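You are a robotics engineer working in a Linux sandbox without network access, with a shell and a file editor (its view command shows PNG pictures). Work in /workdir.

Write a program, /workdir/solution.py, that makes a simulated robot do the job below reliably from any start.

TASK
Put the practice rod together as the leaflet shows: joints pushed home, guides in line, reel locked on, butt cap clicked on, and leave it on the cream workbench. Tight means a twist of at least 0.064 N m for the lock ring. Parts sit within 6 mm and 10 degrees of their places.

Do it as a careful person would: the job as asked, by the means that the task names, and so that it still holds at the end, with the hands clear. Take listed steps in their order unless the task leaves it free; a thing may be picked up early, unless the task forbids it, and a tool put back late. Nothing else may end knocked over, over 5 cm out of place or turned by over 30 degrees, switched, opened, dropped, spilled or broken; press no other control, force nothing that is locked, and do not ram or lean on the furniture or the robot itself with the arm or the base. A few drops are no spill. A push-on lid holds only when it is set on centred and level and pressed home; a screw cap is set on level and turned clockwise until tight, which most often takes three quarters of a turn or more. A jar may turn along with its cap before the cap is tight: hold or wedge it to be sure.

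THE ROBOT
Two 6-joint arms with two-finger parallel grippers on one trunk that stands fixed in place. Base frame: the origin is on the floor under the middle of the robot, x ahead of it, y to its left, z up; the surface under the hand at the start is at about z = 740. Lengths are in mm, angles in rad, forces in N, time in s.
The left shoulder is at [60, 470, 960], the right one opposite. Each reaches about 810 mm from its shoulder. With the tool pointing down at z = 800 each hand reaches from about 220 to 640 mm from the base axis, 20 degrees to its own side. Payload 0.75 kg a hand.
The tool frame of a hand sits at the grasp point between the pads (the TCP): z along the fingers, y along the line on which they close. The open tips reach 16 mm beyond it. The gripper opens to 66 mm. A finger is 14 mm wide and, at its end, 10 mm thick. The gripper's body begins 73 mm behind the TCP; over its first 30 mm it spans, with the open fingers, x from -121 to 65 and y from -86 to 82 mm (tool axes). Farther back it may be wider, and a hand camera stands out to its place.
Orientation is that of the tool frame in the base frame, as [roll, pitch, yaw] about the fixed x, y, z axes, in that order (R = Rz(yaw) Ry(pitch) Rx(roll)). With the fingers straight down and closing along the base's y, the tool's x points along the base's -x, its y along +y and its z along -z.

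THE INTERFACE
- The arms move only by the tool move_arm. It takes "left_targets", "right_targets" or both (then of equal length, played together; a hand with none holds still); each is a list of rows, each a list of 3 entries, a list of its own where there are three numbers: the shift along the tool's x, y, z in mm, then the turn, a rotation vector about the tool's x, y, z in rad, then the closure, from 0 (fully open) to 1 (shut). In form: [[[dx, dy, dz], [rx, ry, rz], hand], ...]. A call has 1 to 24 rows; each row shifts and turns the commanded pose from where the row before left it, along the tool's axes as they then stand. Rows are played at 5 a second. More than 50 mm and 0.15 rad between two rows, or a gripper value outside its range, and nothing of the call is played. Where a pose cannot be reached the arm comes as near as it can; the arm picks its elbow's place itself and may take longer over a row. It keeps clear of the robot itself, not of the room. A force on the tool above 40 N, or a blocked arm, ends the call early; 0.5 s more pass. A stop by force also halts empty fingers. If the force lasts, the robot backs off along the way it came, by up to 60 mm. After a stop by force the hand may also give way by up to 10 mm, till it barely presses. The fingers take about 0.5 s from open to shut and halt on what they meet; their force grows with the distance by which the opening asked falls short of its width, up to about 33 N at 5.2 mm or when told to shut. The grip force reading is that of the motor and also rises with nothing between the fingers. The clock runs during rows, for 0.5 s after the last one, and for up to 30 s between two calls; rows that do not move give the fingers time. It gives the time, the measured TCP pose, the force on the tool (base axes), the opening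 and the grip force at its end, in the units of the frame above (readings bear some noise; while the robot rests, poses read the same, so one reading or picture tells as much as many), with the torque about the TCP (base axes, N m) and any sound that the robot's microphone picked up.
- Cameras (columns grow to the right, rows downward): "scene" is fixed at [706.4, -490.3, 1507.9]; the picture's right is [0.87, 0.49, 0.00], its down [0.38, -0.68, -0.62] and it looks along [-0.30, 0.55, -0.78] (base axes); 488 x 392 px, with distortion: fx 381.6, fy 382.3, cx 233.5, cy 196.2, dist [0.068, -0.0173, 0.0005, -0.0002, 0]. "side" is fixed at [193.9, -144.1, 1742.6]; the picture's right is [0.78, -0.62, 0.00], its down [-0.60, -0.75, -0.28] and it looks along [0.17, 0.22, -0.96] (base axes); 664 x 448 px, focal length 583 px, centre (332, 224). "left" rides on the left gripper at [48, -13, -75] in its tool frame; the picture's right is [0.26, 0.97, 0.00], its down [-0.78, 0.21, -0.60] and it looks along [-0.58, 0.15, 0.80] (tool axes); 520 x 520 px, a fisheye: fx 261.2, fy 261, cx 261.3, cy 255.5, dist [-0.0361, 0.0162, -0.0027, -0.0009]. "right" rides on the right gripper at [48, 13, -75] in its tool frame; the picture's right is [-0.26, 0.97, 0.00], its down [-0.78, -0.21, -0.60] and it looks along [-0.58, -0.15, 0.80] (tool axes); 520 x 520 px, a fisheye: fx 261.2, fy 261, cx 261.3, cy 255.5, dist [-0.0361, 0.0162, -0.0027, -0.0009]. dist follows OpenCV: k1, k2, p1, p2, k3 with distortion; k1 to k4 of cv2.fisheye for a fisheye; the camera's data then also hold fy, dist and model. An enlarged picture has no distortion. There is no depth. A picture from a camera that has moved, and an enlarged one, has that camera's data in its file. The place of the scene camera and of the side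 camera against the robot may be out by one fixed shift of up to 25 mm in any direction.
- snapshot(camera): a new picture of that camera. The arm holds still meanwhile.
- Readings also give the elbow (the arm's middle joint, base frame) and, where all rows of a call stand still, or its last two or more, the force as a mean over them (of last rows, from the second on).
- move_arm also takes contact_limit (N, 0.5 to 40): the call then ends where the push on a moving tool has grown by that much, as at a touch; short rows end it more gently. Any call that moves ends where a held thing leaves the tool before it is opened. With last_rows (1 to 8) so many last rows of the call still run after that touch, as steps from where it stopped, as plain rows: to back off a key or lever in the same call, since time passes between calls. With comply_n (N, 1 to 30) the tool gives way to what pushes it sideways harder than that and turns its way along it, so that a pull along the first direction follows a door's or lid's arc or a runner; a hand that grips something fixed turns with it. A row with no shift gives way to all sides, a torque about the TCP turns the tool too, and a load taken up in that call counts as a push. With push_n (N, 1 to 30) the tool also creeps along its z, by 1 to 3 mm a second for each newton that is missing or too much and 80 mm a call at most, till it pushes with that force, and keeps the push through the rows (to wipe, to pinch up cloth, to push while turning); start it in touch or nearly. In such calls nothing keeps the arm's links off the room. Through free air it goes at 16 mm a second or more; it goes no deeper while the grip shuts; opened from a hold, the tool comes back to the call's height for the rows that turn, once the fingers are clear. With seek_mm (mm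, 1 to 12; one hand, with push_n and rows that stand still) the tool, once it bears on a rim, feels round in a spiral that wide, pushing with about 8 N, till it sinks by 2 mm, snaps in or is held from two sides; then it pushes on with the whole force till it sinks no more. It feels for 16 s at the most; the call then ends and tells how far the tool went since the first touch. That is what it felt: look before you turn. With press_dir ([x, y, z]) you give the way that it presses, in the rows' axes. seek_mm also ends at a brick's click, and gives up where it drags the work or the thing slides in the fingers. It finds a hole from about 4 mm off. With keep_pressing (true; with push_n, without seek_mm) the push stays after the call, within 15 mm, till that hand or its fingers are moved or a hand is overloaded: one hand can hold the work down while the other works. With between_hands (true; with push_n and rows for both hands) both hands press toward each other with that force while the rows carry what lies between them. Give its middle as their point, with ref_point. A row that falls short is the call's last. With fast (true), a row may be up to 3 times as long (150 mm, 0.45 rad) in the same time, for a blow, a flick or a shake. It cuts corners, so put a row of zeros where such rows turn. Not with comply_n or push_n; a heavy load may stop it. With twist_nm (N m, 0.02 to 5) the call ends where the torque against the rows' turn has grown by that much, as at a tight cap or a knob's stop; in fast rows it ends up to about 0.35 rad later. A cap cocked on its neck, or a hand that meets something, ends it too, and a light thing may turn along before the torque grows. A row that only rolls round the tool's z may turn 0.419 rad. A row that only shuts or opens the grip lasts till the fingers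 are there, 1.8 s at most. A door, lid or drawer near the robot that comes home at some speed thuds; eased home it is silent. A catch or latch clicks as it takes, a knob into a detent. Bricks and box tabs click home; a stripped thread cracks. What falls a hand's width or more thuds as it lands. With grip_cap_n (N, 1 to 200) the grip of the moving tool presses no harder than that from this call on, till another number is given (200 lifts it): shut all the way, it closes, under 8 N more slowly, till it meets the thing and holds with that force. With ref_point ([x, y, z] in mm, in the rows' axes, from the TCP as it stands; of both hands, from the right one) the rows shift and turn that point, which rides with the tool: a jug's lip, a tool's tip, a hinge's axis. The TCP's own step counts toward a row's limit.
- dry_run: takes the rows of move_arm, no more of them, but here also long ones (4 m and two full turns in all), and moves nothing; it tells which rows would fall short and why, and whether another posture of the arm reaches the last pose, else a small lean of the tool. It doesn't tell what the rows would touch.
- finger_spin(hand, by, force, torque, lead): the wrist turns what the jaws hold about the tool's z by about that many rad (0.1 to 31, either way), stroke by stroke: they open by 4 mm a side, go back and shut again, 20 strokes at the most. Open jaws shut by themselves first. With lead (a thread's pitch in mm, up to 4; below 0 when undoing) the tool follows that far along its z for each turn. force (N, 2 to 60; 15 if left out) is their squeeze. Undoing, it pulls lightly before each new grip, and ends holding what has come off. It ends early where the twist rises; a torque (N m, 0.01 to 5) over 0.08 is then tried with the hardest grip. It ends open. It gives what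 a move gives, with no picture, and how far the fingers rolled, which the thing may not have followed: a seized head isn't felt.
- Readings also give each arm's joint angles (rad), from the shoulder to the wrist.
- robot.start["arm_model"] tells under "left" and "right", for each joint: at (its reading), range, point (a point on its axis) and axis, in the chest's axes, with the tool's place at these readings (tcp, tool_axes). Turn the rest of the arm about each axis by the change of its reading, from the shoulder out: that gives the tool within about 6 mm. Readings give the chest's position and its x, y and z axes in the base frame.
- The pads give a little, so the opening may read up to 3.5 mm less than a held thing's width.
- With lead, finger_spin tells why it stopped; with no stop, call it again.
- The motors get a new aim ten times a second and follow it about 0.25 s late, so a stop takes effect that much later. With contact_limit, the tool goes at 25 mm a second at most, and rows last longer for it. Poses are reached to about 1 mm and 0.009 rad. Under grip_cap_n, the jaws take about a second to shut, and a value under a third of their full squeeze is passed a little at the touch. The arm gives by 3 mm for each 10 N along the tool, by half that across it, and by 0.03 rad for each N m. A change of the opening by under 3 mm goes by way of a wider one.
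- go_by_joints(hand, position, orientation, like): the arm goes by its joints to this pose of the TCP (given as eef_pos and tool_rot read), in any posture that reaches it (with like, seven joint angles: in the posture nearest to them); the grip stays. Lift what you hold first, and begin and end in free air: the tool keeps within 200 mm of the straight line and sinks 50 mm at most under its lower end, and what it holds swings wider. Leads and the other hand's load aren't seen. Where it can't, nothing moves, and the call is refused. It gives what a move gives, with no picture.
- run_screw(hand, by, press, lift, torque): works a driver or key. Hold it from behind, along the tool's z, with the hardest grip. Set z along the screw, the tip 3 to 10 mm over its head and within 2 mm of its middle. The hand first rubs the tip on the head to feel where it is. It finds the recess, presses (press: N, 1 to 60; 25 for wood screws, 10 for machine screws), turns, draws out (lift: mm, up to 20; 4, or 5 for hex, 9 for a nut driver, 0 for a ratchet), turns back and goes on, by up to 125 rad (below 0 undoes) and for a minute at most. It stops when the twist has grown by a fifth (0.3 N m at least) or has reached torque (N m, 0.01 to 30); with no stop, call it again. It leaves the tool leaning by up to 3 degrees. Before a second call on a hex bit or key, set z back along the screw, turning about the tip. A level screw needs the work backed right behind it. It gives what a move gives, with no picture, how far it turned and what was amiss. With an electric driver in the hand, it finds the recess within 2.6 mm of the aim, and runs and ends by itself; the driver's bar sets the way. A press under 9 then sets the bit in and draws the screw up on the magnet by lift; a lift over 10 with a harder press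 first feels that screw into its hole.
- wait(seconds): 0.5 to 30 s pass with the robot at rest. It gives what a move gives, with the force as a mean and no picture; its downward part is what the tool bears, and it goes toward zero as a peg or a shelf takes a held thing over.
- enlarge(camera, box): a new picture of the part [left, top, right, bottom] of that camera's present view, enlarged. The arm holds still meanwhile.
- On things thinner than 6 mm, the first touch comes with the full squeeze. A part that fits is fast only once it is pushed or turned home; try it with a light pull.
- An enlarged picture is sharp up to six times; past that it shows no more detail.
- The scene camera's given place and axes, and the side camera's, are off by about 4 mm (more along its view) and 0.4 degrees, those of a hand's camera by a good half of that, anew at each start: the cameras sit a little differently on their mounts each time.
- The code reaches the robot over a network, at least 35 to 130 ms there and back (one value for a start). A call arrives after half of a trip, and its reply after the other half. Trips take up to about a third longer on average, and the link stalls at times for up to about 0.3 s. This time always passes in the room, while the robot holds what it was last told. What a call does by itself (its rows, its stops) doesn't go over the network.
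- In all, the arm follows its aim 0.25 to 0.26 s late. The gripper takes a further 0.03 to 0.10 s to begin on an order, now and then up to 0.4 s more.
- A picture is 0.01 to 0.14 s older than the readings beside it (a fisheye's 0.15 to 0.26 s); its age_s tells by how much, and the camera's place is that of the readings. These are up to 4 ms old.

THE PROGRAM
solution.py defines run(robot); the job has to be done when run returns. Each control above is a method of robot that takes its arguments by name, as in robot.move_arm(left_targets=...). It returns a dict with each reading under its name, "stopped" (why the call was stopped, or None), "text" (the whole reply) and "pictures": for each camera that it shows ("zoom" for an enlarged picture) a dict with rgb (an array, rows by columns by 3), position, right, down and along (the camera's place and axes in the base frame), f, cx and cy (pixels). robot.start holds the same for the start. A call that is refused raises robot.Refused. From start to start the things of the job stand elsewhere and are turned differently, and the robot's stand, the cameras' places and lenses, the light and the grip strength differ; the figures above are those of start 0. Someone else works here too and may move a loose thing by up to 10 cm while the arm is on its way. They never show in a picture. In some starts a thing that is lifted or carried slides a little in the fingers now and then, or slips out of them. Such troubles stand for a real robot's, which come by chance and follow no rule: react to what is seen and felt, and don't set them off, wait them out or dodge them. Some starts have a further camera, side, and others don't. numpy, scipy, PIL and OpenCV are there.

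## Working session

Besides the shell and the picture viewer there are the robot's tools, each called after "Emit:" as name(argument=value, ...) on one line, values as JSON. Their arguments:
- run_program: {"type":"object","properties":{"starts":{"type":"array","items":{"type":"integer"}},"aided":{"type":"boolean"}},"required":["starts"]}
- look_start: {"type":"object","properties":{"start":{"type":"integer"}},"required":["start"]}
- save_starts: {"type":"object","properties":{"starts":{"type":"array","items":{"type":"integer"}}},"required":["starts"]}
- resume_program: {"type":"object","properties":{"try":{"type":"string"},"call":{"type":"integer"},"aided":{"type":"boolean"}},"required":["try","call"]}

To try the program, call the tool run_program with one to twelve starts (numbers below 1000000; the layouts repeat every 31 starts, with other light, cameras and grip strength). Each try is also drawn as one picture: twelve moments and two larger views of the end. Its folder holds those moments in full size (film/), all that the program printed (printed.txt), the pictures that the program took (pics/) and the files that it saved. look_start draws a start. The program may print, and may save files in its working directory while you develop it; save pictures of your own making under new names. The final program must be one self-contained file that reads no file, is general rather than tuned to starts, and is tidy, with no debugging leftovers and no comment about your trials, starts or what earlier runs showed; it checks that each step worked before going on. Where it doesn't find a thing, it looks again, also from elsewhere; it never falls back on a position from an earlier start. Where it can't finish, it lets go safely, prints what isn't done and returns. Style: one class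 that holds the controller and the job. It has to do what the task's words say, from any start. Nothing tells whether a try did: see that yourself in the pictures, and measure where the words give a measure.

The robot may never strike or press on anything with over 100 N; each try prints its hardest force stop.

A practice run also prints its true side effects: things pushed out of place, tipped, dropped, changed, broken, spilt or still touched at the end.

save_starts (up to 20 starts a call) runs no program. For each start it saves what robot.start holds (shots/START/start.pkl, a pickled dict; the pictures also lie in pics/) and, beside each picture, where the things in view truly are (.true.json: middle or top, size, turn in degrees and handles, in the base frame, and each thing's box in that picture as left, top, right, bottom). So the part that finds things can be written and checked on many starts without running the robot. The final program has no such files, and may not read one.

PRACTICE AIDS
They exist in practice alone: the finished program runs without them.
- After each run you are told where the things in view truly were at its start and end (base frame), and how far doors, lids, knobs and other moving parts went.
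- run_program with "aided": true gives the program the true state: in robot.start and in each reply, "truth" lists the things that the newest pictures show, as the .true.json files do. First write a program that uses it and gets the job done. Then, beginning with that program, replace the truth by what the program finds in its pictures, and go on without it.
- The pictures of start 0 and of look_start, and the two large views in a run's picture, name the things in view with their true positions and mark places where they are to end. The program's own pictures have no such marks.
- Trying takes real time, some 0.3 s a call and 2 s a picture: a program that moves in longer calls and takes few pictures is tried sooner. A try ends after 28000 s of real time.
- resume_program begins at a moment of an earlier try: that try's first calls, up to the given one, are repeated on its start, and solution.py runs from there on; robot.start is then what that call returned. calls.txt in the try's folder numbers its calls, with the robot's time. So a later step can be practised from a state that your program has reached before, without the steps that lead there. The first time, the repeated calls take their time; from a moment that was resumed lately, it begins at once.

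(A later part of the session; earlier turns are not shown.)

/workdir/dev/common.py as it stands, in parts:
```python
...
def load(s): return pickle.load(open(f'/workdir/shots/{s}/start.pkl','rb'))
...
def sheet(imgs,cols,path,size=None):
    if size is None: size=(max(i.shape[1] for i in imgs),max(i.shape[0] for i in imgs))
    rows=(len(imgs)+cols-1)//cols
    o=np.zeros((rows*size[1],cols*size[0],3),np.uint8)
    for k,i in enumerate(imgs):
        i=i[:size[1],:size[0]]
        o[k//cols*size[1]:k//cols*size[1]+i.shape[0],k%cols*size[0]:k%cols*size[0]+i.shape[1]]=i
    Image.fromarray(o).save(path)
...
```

```bash
cd /workdir && ls && cat dev/lib0.py && cat dev/common.py && cat dev/sh.py
```

```text
dev
pics
runs
shots
solution.py
start0
v
import time
import numpy as np, cv2
from scipy.spatial.transform import Rotation as Rot
np.set_printoptions(precision=2,suppress=True,linewidth=200)
def rv(v): return Rot.from_rotvec(v).as_matrix()
def lg(R): return Rot.from_matrix(R).as_rotvec()
def unit(v): v=np.asarray(v,float); return v/np.linalg.norm(v)
def pose(R,p):
    T=np.eye(4); T[:3,:3]=R; T[:3,3]=p; return T
def frame(z,x):
    z=unit(z); x=unit(np.asarray(x,float)-z*np.dot(x,z)); return np.column_stack([x,np.cross(z,x),z])
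class Bot:
    def __init__(s,robot):
        s.robot=robot; s.r=robot.start
        s.cmd={h:s.read(h) for h in('left','right')}
        s.grip={h:0.0 for h in s.cmd}
    def read(s,h): return pose(Rot.from_euler('xyz',s.r[h+'_tool_rot']).as_matrix(),s.r[h+'_eef_pos'])
    def move(s,goals,step=40,turn=.12,hold=0,grips={},**kw):
        n=1
        for h,T in goals.items():
            n=max(n,np.linalg.norm(T[:3,3]-s.cmd[h][:3,3])/step,np.linalg.norm(lg(s.cmd[h][:3,:3].T@T[:3,:3]))/turn)
        n=int(np.ceil(n)); rows={}
        s.grip.update(grips)
        for h,T in goals.items():
            A=s.cmd[h]; w=lg(A[:3,:3].T@T[:3,:3])/n; d=(T[:3,3]-A[:3,3])/n; R=A[:3,:3]; rows[h]=[]
            for i in range(n):
                rows[h].append([(R.T@d).tolist(),w.tolist(),s.grip[h]]); R=R@rv(w)
            rows[h]+=[[[0,0,0],[0,0,0],s.grip[h]]]*hold
            s.cmd[h]=T.copy()
        for i in range(0,n+hold,24):
            t=time.time()
            s.r=s.robot.move_arm(**{h+'_targets':r[i:i+24] for h,r in rows.items()},**kw)
            s.dt=time.time()-t
            if s.r['stopped']: print('STOP',s.r['stopped']); break
        return s.r
    def show(s,h,tag=''):
        T=s.read(h); C=s.cmd[h]
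        print(tag,h,'t',s.r['clock'],'p',T[:3,3],'err',T[:3,3]-C[:3,3],'rot',np.degrees(lg(T[:3,:3]@C[:3,:3].T)),'F',s.r[h+'_force'],'M',s.r[h+'_moment'],'w',s.r[h+'_width'],s.r[h+'_grasp_force'],'dt %.1f'%s.dt,list(s.r.get('pictures',{})))
def camT(p): 
    R=np.column_stack([p['right'],p['down'],p['along']]); u,_,vt=np.linalg.svd(R); return pose(u@vt,p['position'])
def projc(p,X):
    X=np.atleast_2d(X); m=p.get('model')
    if m=='fisheye':
        r=np.hypot(X[:,0],X[:,1])+1e-9; t=np.arctan2(r,X[:,2]); k=p['dist']
        s=t*(1+k[0]*t**2+k[1]*t**4+k[2]*t**6+k[3]*t**8)/r; x,y=X[:,0]*s,X[:,1]*s
    else:
        x,y=X[:,0]/X[:,2],X[:,1]/X[:,2]
        if m=='radial':
            k=p['dist']; r2=x*x+y*y; s=1+k[0]*r2+k[1]*r2**2+k[4]*r2**3
            x,y=x*s+2*k[2]*x*y+k[3]*(r2+2*x*x),y*s+k[2]*(r2+2*y*y)+2*k[3]*x*y
    return np.column_stack([p['f']*x+p['cx'],p.get('fy',p['f'])*y+p['cy']])
def proj(p,P):
    T=camT(p); return projc(p,(np.atleast_2d(P)-T[:3,3])@T[:3,:3])
def zoom(robot,cam,uv,h):
    return robot.enlarge(camera=cam,box=[float(uv[0]-h),float(uv[1]-h),float(uv[0]+h),float(uv[1]+h)])
def Rx(a): c,s=np.cos(a),np.sin(a); return np.array([[1,0,0],[0,c,-s],[0,s,c]])
def Ry(a): c,s=np.cos(a),np.sin(a); return np.array([[c,0,s],[0,1,0],[-s,0,c]])
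def Rz(a): c,s=np.cos(a),np.sin(a); return np.array([[c,-s,0],[s,c,0],[0,0,1]])
class Arm:
    def __init__(s,m,chest=(0,0,960)):
        k=[0,1,3,4,5,6]
        s.at=np.array(m['at'])[k]; s.pt=np.array(m['point'])[k]+chest; s.ax=np.array([unit(m['axis'][i]) for i in k]); s.rng=np.array(m['range'])[k]
        u,_,vt=np.linalg.svd(np.array(m['tool_axes']).T); s.T0=pose(u@vt,np.array(m['tcp'])+chest)
    def fk(s,q,jac=False):
        T=np.eye(4); P=[];A=[]
        for i in range(6):
            P.append(T[:3,:3]@s.pt[i]+T[:3,3]); A.append(T[:3,:3]@s.ax[i])
            R=rv(s.ax[i]*(q[i]-s.at[i])); T=T@pose(R,s.pt[i]-R@s.pt[i])
        T=T@s.T0
        if not jac: return T
        A=np.array(A); return T,np.vstack([np.cross(A,T[:3,3]-np.array(P)).T,A.T])
    def ik(s,G,q):
        q=np.array(q,float)
        for i in range(50):
            T,J=s.fk(q,True); e=np.r_[G[:3,3]-T[:3,3],lg(G[:3,:3]@T[:3,:3].T)]
            d=np.linalg.lstsq(J,e,rcond=1e-9)[0]; q+=d*min(1,.3/(abs(d).max()+1e-12))
            if abs(d).max()<1e-7: break
        return q
def q6(r,h): return np.array(r[h+'_joint angles'])[[0,1,3,4,5,6]]
def play(b,paths,**kw):
    rows={}
    for h,Ts in paths.items():
        rows[h]=[]
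        for T in Ts:
            A=b.cmd[h]; rows[h].append([(A[:3,:3].T@(T[:3,3]-A[:3,3])).tolist(),lg(A[:3,:3].T@T[:3,:3]).tolist(),b.grip[h]]); b.cmd[h]=T.copy()
    b.r=b.robot.move_arm(**{h+'_targets':r for h,r in rows.items()},**kw)
    if b.r['stopped']: print('STOP',b.r['stopped'])
def iks(A,G):
    """all joint solutions within range (elbow up), from seeds"""
    side=np.sign(A.pt[0][1]); w=G[:3,3]-199.8*G[:3,2]-A.pt[1]; r=np.hypot(w[0],w[1]); d=np.hypot(r,w[2])
    if d>604: return []
    psi=np.arctan2(w[1],w[0]); a=np.arccos((305.85**2+d*d-300**2)/(2*305.85*d)); e=np.arccos((305.85**2+300**2-d*d)/(2*305.85*300))
    q1=np.pi/2-np.arctan2(w[2],r)-a-.19595; q2=np.pi-e+.19595
    M=(Rz(psi)@Ry(q1+q2-np.pi/2)).T@G[:3,:3]; z=M[:,2]; out=[]
    for sg in(1,-1):
        q4=sg*np.arccos(np.clip(z[0],-1,1)); ro=np.arctan2(sg*z[1],-sg*z[2])
        N=(Rx(ro)@Ry(q4)).T@M; sp=np.arctan2(N[1,0],-N[2,0])
        q=np.array([-side*psi,q1,q2,-side*ro,q4,-side*sp])
        if (q>A.rng[:,0]).all() and (q<A.rng[:,1]).all(): out.append(q)
    return out
def jmove(b,A,goal,hold=1,**kw):
    q0={h:A[h].ik(b.cmd[h],q6(b.r,h)) for h in goal}
    n=int(np.ceil(max(max(abs(goal[h]-q0[h]).sum()/.14,abs(goal[h]-q0[h])[:3].sum()/.07) for h in goal)))+1
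    P={h:[A[h].fk(q0[h]+(goal[h]-q0[h])*min(1,k/n)) for k in range(1,n+1+hold)] for h in goal}
    for i in range(0,n+hold,24): play(b,{h:P[h][i:i+24] for h in P},**kw)
import pickle, json, numpy as np, cv2
from PIL import Image
def load(s): return pickle.load(open(f'/workdir/shots/{s}/start.pkl','rb'))
def truth(s):
    import glob
    d={}
    for f in glob.glob(f'/workdir/shots/{s}/pics/*.true.json'):
        for t in json.load(open(f))['things']: d[t['name']]=t
    return d
def sheet(imgs,cols,path,size=None):
    if size is None: size=(max(i.shape[1] for i in imgs),max(i.shape[0] for i in imgs))
    rows=(len(imgs)+cols-1)//cols
    o=np.zeros((rows*size[1],cols*size[0],3),np.uint8)
    for k,i in enumerate(imgs):
        i=i[:size[1],:size[0]]
        o[k//cols*size[1]:k//cols*size[1]+i.shape[0],k%cols*size[0]:k%cols*size[0]+i.shape[1]]=i
    Image.fromarray(o).save(path)
import glob
from lib0 import *
def pic(run,i):
    f=glob.glob(f'/workdir/runs/{run}*/pics/{i:03d}_*.png')[0]
    p=json.load(open(f[:-4]+'.json')); p['rgb']=np.array(Image.open(f).convert('RGB')); return p
def ortho(ps,c,u,v,ur,vr,s):
    U,V=np.meshgrid(np.arange(ur[0],ur[1],1/s),np.arange(vr[1],vr[0],-1/s))
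    P=c+U[...,None]*u+V[...,None]*v; out=np.zeros(U.shape+(3,),np.uint8); best=np.zeros(U.shape)
    for p in ps:
        q=proj(p,P.reshape(-1,3)).reshape(U.shape+(2,)).astype(np.float32); H,W=p['rgb'].shape[:2]
        m=np.minimum(np.minimum(q[...,0],W-q[...,0]),np.minimum(q[...,1],H-q[...,1]))
        im=cv2.remap(p['rgb'],q[...,0],q[...,1],cv2.INTER_CUBIC); k=m>best; out[k]=im[k]; best[k]=m[k]
    return out
def ticks(im,ur,vr,s,d=10):
    im=im.copy()
    for a in range(int(np.ceil(ur[0]/d))*d,int(ur[1]),d):
        x=int(round((a-ur[0])*s)); cv2.line(im,(x,0),(x,8),(255,0,255),1); cv2.putText(im,str(a),(x-10,20),0,.4,(255,0,255),1)
    for a in range(int(np.ceil(vr[0]/d))*d,int(vr[1]),d):
        y=int(round((vr[1]-a)*s)); cv2.line(im,(0,y),(8,y),(255,0,255),1); cv2.putText(im,str(a),(10,y+4),0,.4,(255,0,255),1)
    return im
CAM={'left':pose(rv([-0.5441,-0.4184,1.2642]),[47.6,-12.7,-74.0]),'right':pose(rv([-0.4489,-0.582,1.7593]),[47.8,12.3,-76.6])}
def rays(p,uv):
    uv=np.atleast_2d(uv).astype(float); x=(uv-[p['cx'],p['cy']])/[p['f'],p.get('fy',p['f'])]
    if p.get('model')=='fisheye':
        d=np.linalg.norm(x,axis=1); t=d.copy(); k=p['dist']
        for i in range(8): t=d/(1+k[0]*t**2+k[1]*t**4+k[2]*t**6+k[3]*t**8)
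        return np.column_stack([x/d[:,None]*np.sin(t)[:,None],np.cos(t)])
    return np.column_stack([x,np.ones(len(x))])
import sys,glob
from common import *
# usage: sh.py run(-1=last) cols scale idx...
runs=sorted(glob.glob('/workdir/runs/*')); r=runs[int(sys.argv[1])] if sys.argv[1][0]=='-' else glob.glob('/workdir/runs/'+sys.argv[1]+'*')[0]
cols=int(sys.argv[2]); sc=float(sys.argv[3]); ims=[]
idx=[]
for a in sys.argv[4:]:
    if '-' in a[1:]: x,y=a.split('-'); idx+=range(int(x),int(y)+1)
    else: idx.append(int(a))
for i in idx:
    if i<0: fs=[sorted(glob.glob(f'{r}/pics/*.png'),key=lambda f:int(f.split('/')[-1].split('_')[0]))[i]]
    else: fs=glob.glob(f'{r}/pics/{i:03d}_*.png')
    for f in fs:
        im=np.array(Image.open(f).convert('RGB')); im=cv2.resize(im,None,fx=sc,fy=sc,interpolation=cv2.INTER_AREA if sc<1 else cv2.INTER_CUBIC)
        cv2.putText(im,f.split('/')[-1][:-4],(5,18),0,0.6,(255,0,255),2); ims.append(im)
sheet(ims,cols,'/workdir/v/s1.png')
```

View /workdir/start0/pics/000_scene.png

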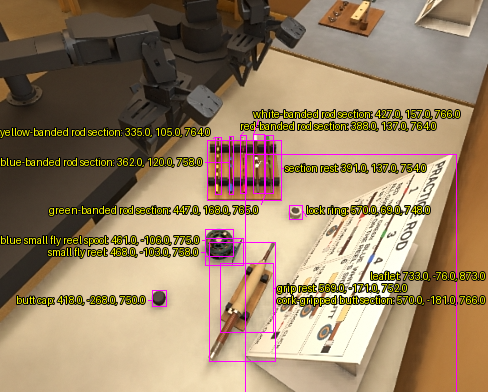

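```bash
cd /workdir && python3 -c "
import json
d=json.load(open('shots/0/pics/000_scene.true.json'))
for t in d['things']: print(t)
print({k:v for k,v in d.items() if k!='things'})
"; cat dev/e5.py; ls runs v; cd dev; python3 sh.py 006_start0 3 0.8 6-9 24 25 30 35 14
```

```text
{'name': 'cream workbench', 'top': [525.0, -20.0, 740.0], 'size': [1420.0, 680.0], 'yaw': -90.0}
{'name': 'red-banded rod section', 'centre': [388.0, 137.0, 764.0], 'size': [8.0, 12.0, 204.0], 'yaw': -57.0, 'tilt': 89, 'foot_top_z': [759.0, 769.0], 'box': [240, 135, 246, 193]}
{'name': 'yellow-banded rod section', 'centre': [335.0, 105.0, 764.0], 'size': [8.0, 15.0, 200.0], 'yaw': 118.0, 'tilt': 89, 'foot_top_z': [759.0, 770.0], 'box': [215, 137, 221, 194]}
{'name': 'green-banded rod section', 'centre': [447.0, 168.0, 765.0], 'size': [10.0, 17.0, 200.0], 'yaw': -61.0, 'tilt': 89, 'foot_top_z': [759.0, 771.0], 'box': [265, 135, 273, 193]}
{'name': 'blue-banded rod section', 'centre': [362.0, 120.0, 758.0], 'size': [13.0, 23.0, 200.0], 'yaw': 30.0, 'tilt': 89, 'foot_top_z': [746.0, 771.0], 'box': [229, 136, 233, 194]}
{'name': 'white-banded rod section', 'centre': [427.0, 157.0, 766.0], 'size': [15.0, 25.0, 200.0], 'yaw': 121.0, 'tilt': 89, 'foot_top_z': [757.0, 775.0], 'box': [253, 134, 264, 193]}
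{'name': 'cork-gripped butt section', 'centre': [570.0, -181.0, 766.0], 'size': [25.0, 25.0, 277.0], 'yaw': -88.0, 'tilt': 89, 'foot_top_z': [750.0, 782.0], 'box': [209, 242, 275, 361]}
{'name': 'small fly reel', 'centre': [468.0, -103.0, 758.0], 'size': [24.0, 74.0, 63.0], 'yaw': 153.0, 'tilt': 90, 'foot_top_z': [746.0, 770.0], 'box': [205, 238, 243, 265]}
{'name': 'lock ring', 'centre': [570.0, 69.0, 748.0], 'size': [28.0, 28.0, 16.0], 'yaw': 116.0, 'tilt': 0, 'foot_top_z': [740.0, 756.0], 'box': [289, 205, 302, 219]}
{'name': 'butt cap', 'centre': [418.0, -268.0, 750.0], 'size': [26.0, 26.0, 20.0], 'yaw': 110.0, 'tilt': 0, 'foot_top_z': [740.0, 760.0], 'box': [152, 290, 166, 306]}
{'name': 'section rest', 'centre': [391.0, 137.0, 754.0], 'size': [210.0, 184.0, 28.0], 'yaw': -60.0, 'tilt': 0, 'foot_top_z': [740.0, 768.0], 'box': [207, 140, 281, 200]}
{'name': 'blue small fly reel spool', 'centre': [461.0, -106.0, 775.0], 'handles': [[458.0, -124.0, 788.0]], 'moves': 'turns', 'axis': [0.0, 0.0, 1.0], 'pivot': [461.0, -104.0, 764.0], 'now': 0.0, 'shut_open': [0.0, 360.0], 'box': [205, 229, 233, 256]}
{'name': 'blue small fly reel drag knob', 'centre': [461.0, -104.0, 743.0], 'handles': [[461.0, -104.0, 743.0]], 'moves': 'turns', 'axis': [0.0, 0.0, -1.0], 'pivot': [461.0, -104.0, 743.0], 'now': 0.0, 'shut_open': [0.0, 300.0]}
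{'name': 'grip rest', 'centre': [569.0, -171.0, 752.0], 'size': [140.0, 52.0, 24.0], 'yaw': -88.0, 'tilt': 0, 'foot_top_z': [740.0, 764.0], 'box': [220, 263, 273, 332]}
{'name': 'leaflet', 'centre': [733.0, -76.0, 873.0], 'size': [420.0, 193.0, 265.0], 'yaw': -94.0, 'tilt': 0, 'foot_top_z': [740.0, 1005.0], 'box': [245, 154, 456, 404]}
{'time_s': 0.0}
import pickle
def run(robot):
    b=Bot(robot); log=[]
    A={h:Arm(robot.start['arm_model'][h]) for h in b.cmd}
    for h in A: b.cmd[h]=A[h].fk(A[h].at)
    T={t['name']:t for t in robot.start['truth']}; Z=np.array([0,0,1.])
    def go(h,G):
        s=iks(A[h],G)
        if not s: return False
        jmove(b,A,{h:min(s,key=lambda q:abs(q-q6(b.r,h)).sum())},hold=2); return True
    def shot(h,tag,pts,half):
        p=robot.snapshot(camera=h)['pictures'][h]; ps=[p]
        for P in pts:
            try: ps.append(zoom(robot,h,np.clip(proj(p,P)[0],half,520-half),half)['pictures']['zoom'])
            except Exception as e: print(e)
        log.append((tag,h,q6(b.r,h),b.r[h+'_width'],ps))
    home={h:pose(frame(-Z,[-1,0,0]),[330,y,980]) for h,y in(('left',430),('right',-430))}
    for h in A: go(h,home[h])
    for h in A: shot(h,'home',[b.cmd[h][:3,3]+[0,y,-16] for y in(-36,36)],44)
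    a=np.radians(T['section rest']['yaw']); u=np.array([np.cos(a),np.sin(a),0]); c=np.array(T['section rest']['centre'])+[0,0,10.]
    for sg in(1,-1):
        for t in(0,.3,.5):
            R=frame(-Z,sg*u); d=unit((c-[60,470,0])*[1,1,0]); R=rv(np.cross(d,Z)*t)@R
            if go('left',pose(R,c+sg*u*10-R[:,2]*55)): shot('left','rest',[c+sg*u*70],70); break
    go('left',pose(b.cmd['left'][:3,:3],b.cmd['left'][:3,3]+[0,0,80]));go('left',home['left'])
    for n in('small fly reel','lock ring','butt cap','cork-gripped butt section'):
        c=np.array(T[n]['centre']); h=min(A,key=lambda h:np.linalg.norm(c-A[h].pt[1])); d=unit((c-A[h].pt[1])*[1,1,0])
        for t in(0,.3,.5,.7):
            R=rv(np.cross(d,Z)*t)@frame(-Z,-d if n[0]!='c' else [0,-1,0]); G=pose(R,c-R[:,2]*70)
            if iks(A[h],G):
                go(h,pose(R,G[:3,3]+[0,0,50]-30*d)); go(h,G); shot(h,n,[c] if n[0]!='c' else [c+[0,-30,0],c+[0,-90,0]],60 if n[0] in'sc' else 44); go(h,pose(R,G[:3,3]+[0,0,50]-30*d)); go(h,home[h]); break
    pickle.dump((robot.start['arm_model'],T,log),open('log.pkl','wb'))
runs:
003_start0
004_start2
005_start0
006_start0
007_start0
007_start4
008_start0
009_start0
010_start10
010_start14
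010_start17
010_start20
010_start3
010_start6

v:
s1.png
s2.png
s3.png
```

View /workdir/v/s1.png

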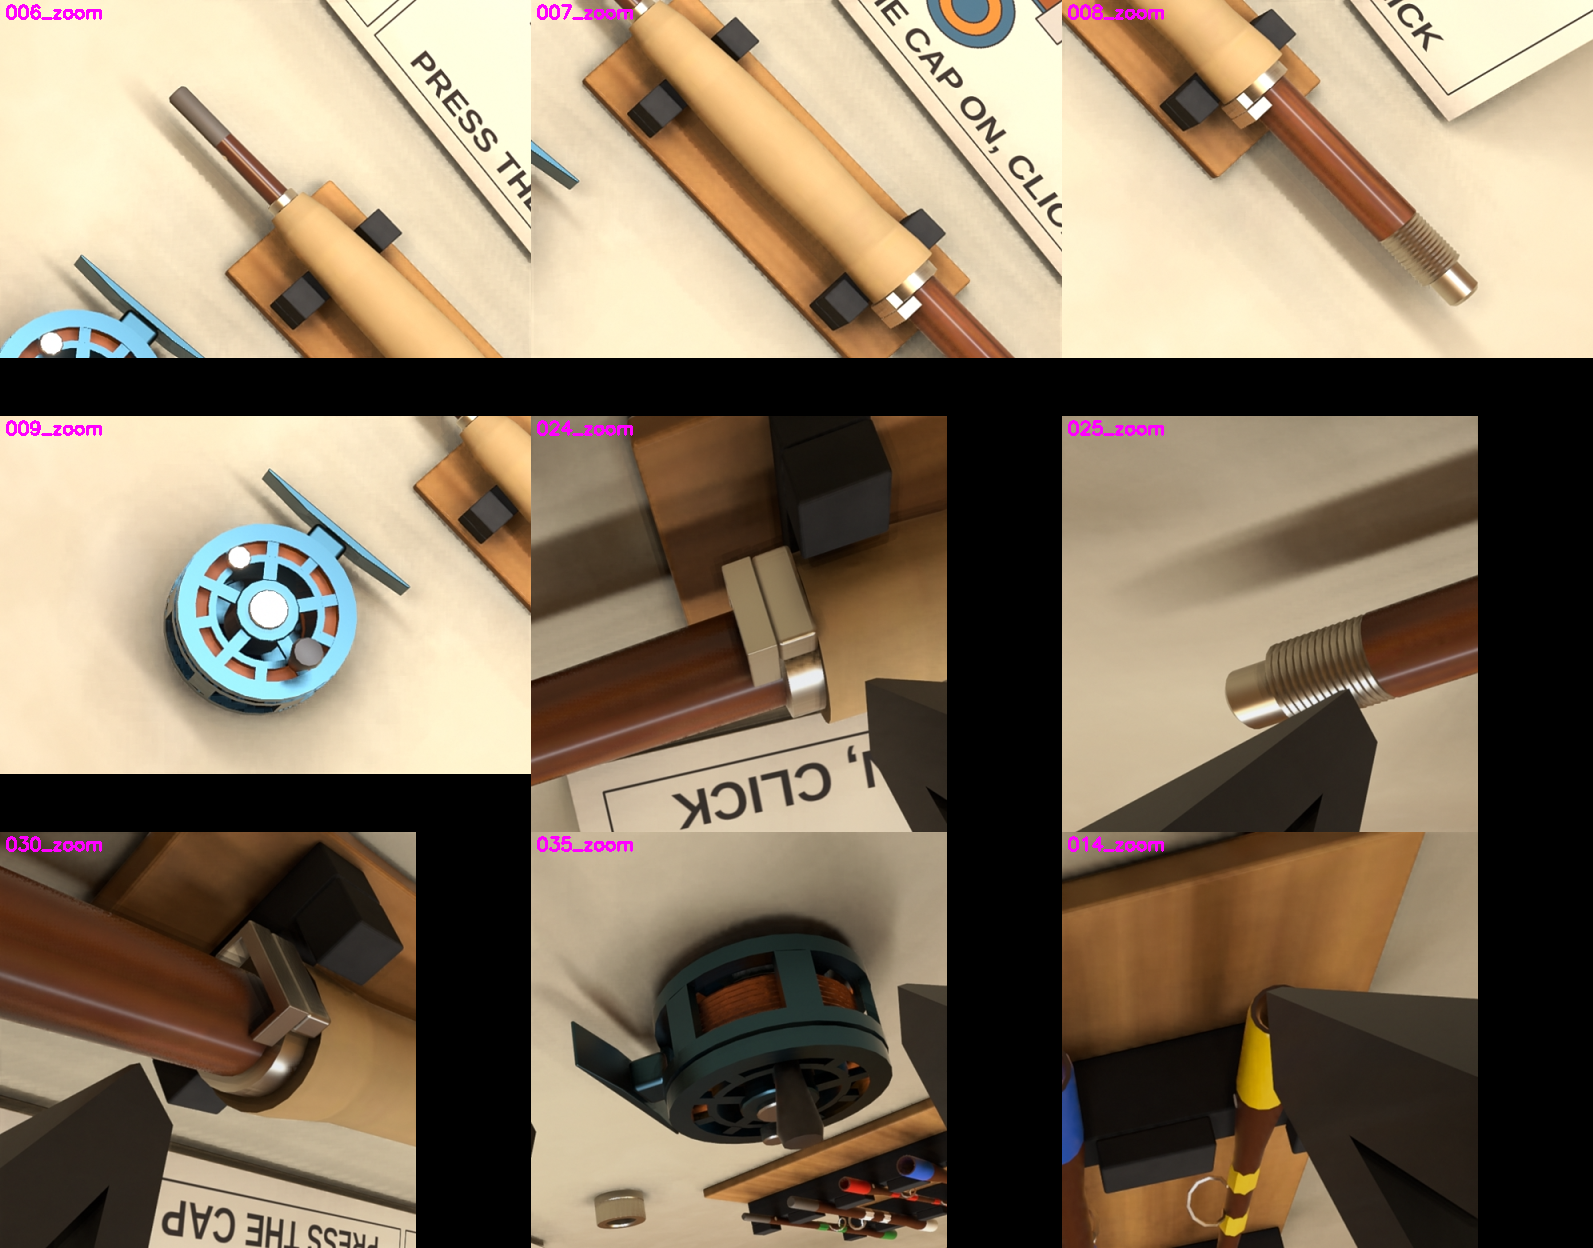

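```bash
cd /workdir/dev && python3 -c "
from common import *
am,T,log=pickle.load(open('../runs/010_start3/log.pkl','rb'))
ims=[]
for tag,h,q,w,ps in log[:2]:
    ims+= [np.clip(255*(p['rgb']/255.)**.6,0,255).astype(np.uint8) for p in ps]
sheet(ims,3,'../v/s1.png')
print([ (k,v) for k,v in log[0][4][1].items() if k!='rgb'])
"
```

```text
[('position', array([ 282.3,  417.1, 1053.5])), ('right', array([-0.26,  0.97, -0.  ])), ('down', array([0.78, 0.21, 0.58])), ('along', array([ 0.57,  0.15, -0.81])), ('f', 1233.0), ('cx', 731.3), ('cy', 537.8), ('age_s', 0.213)]
```

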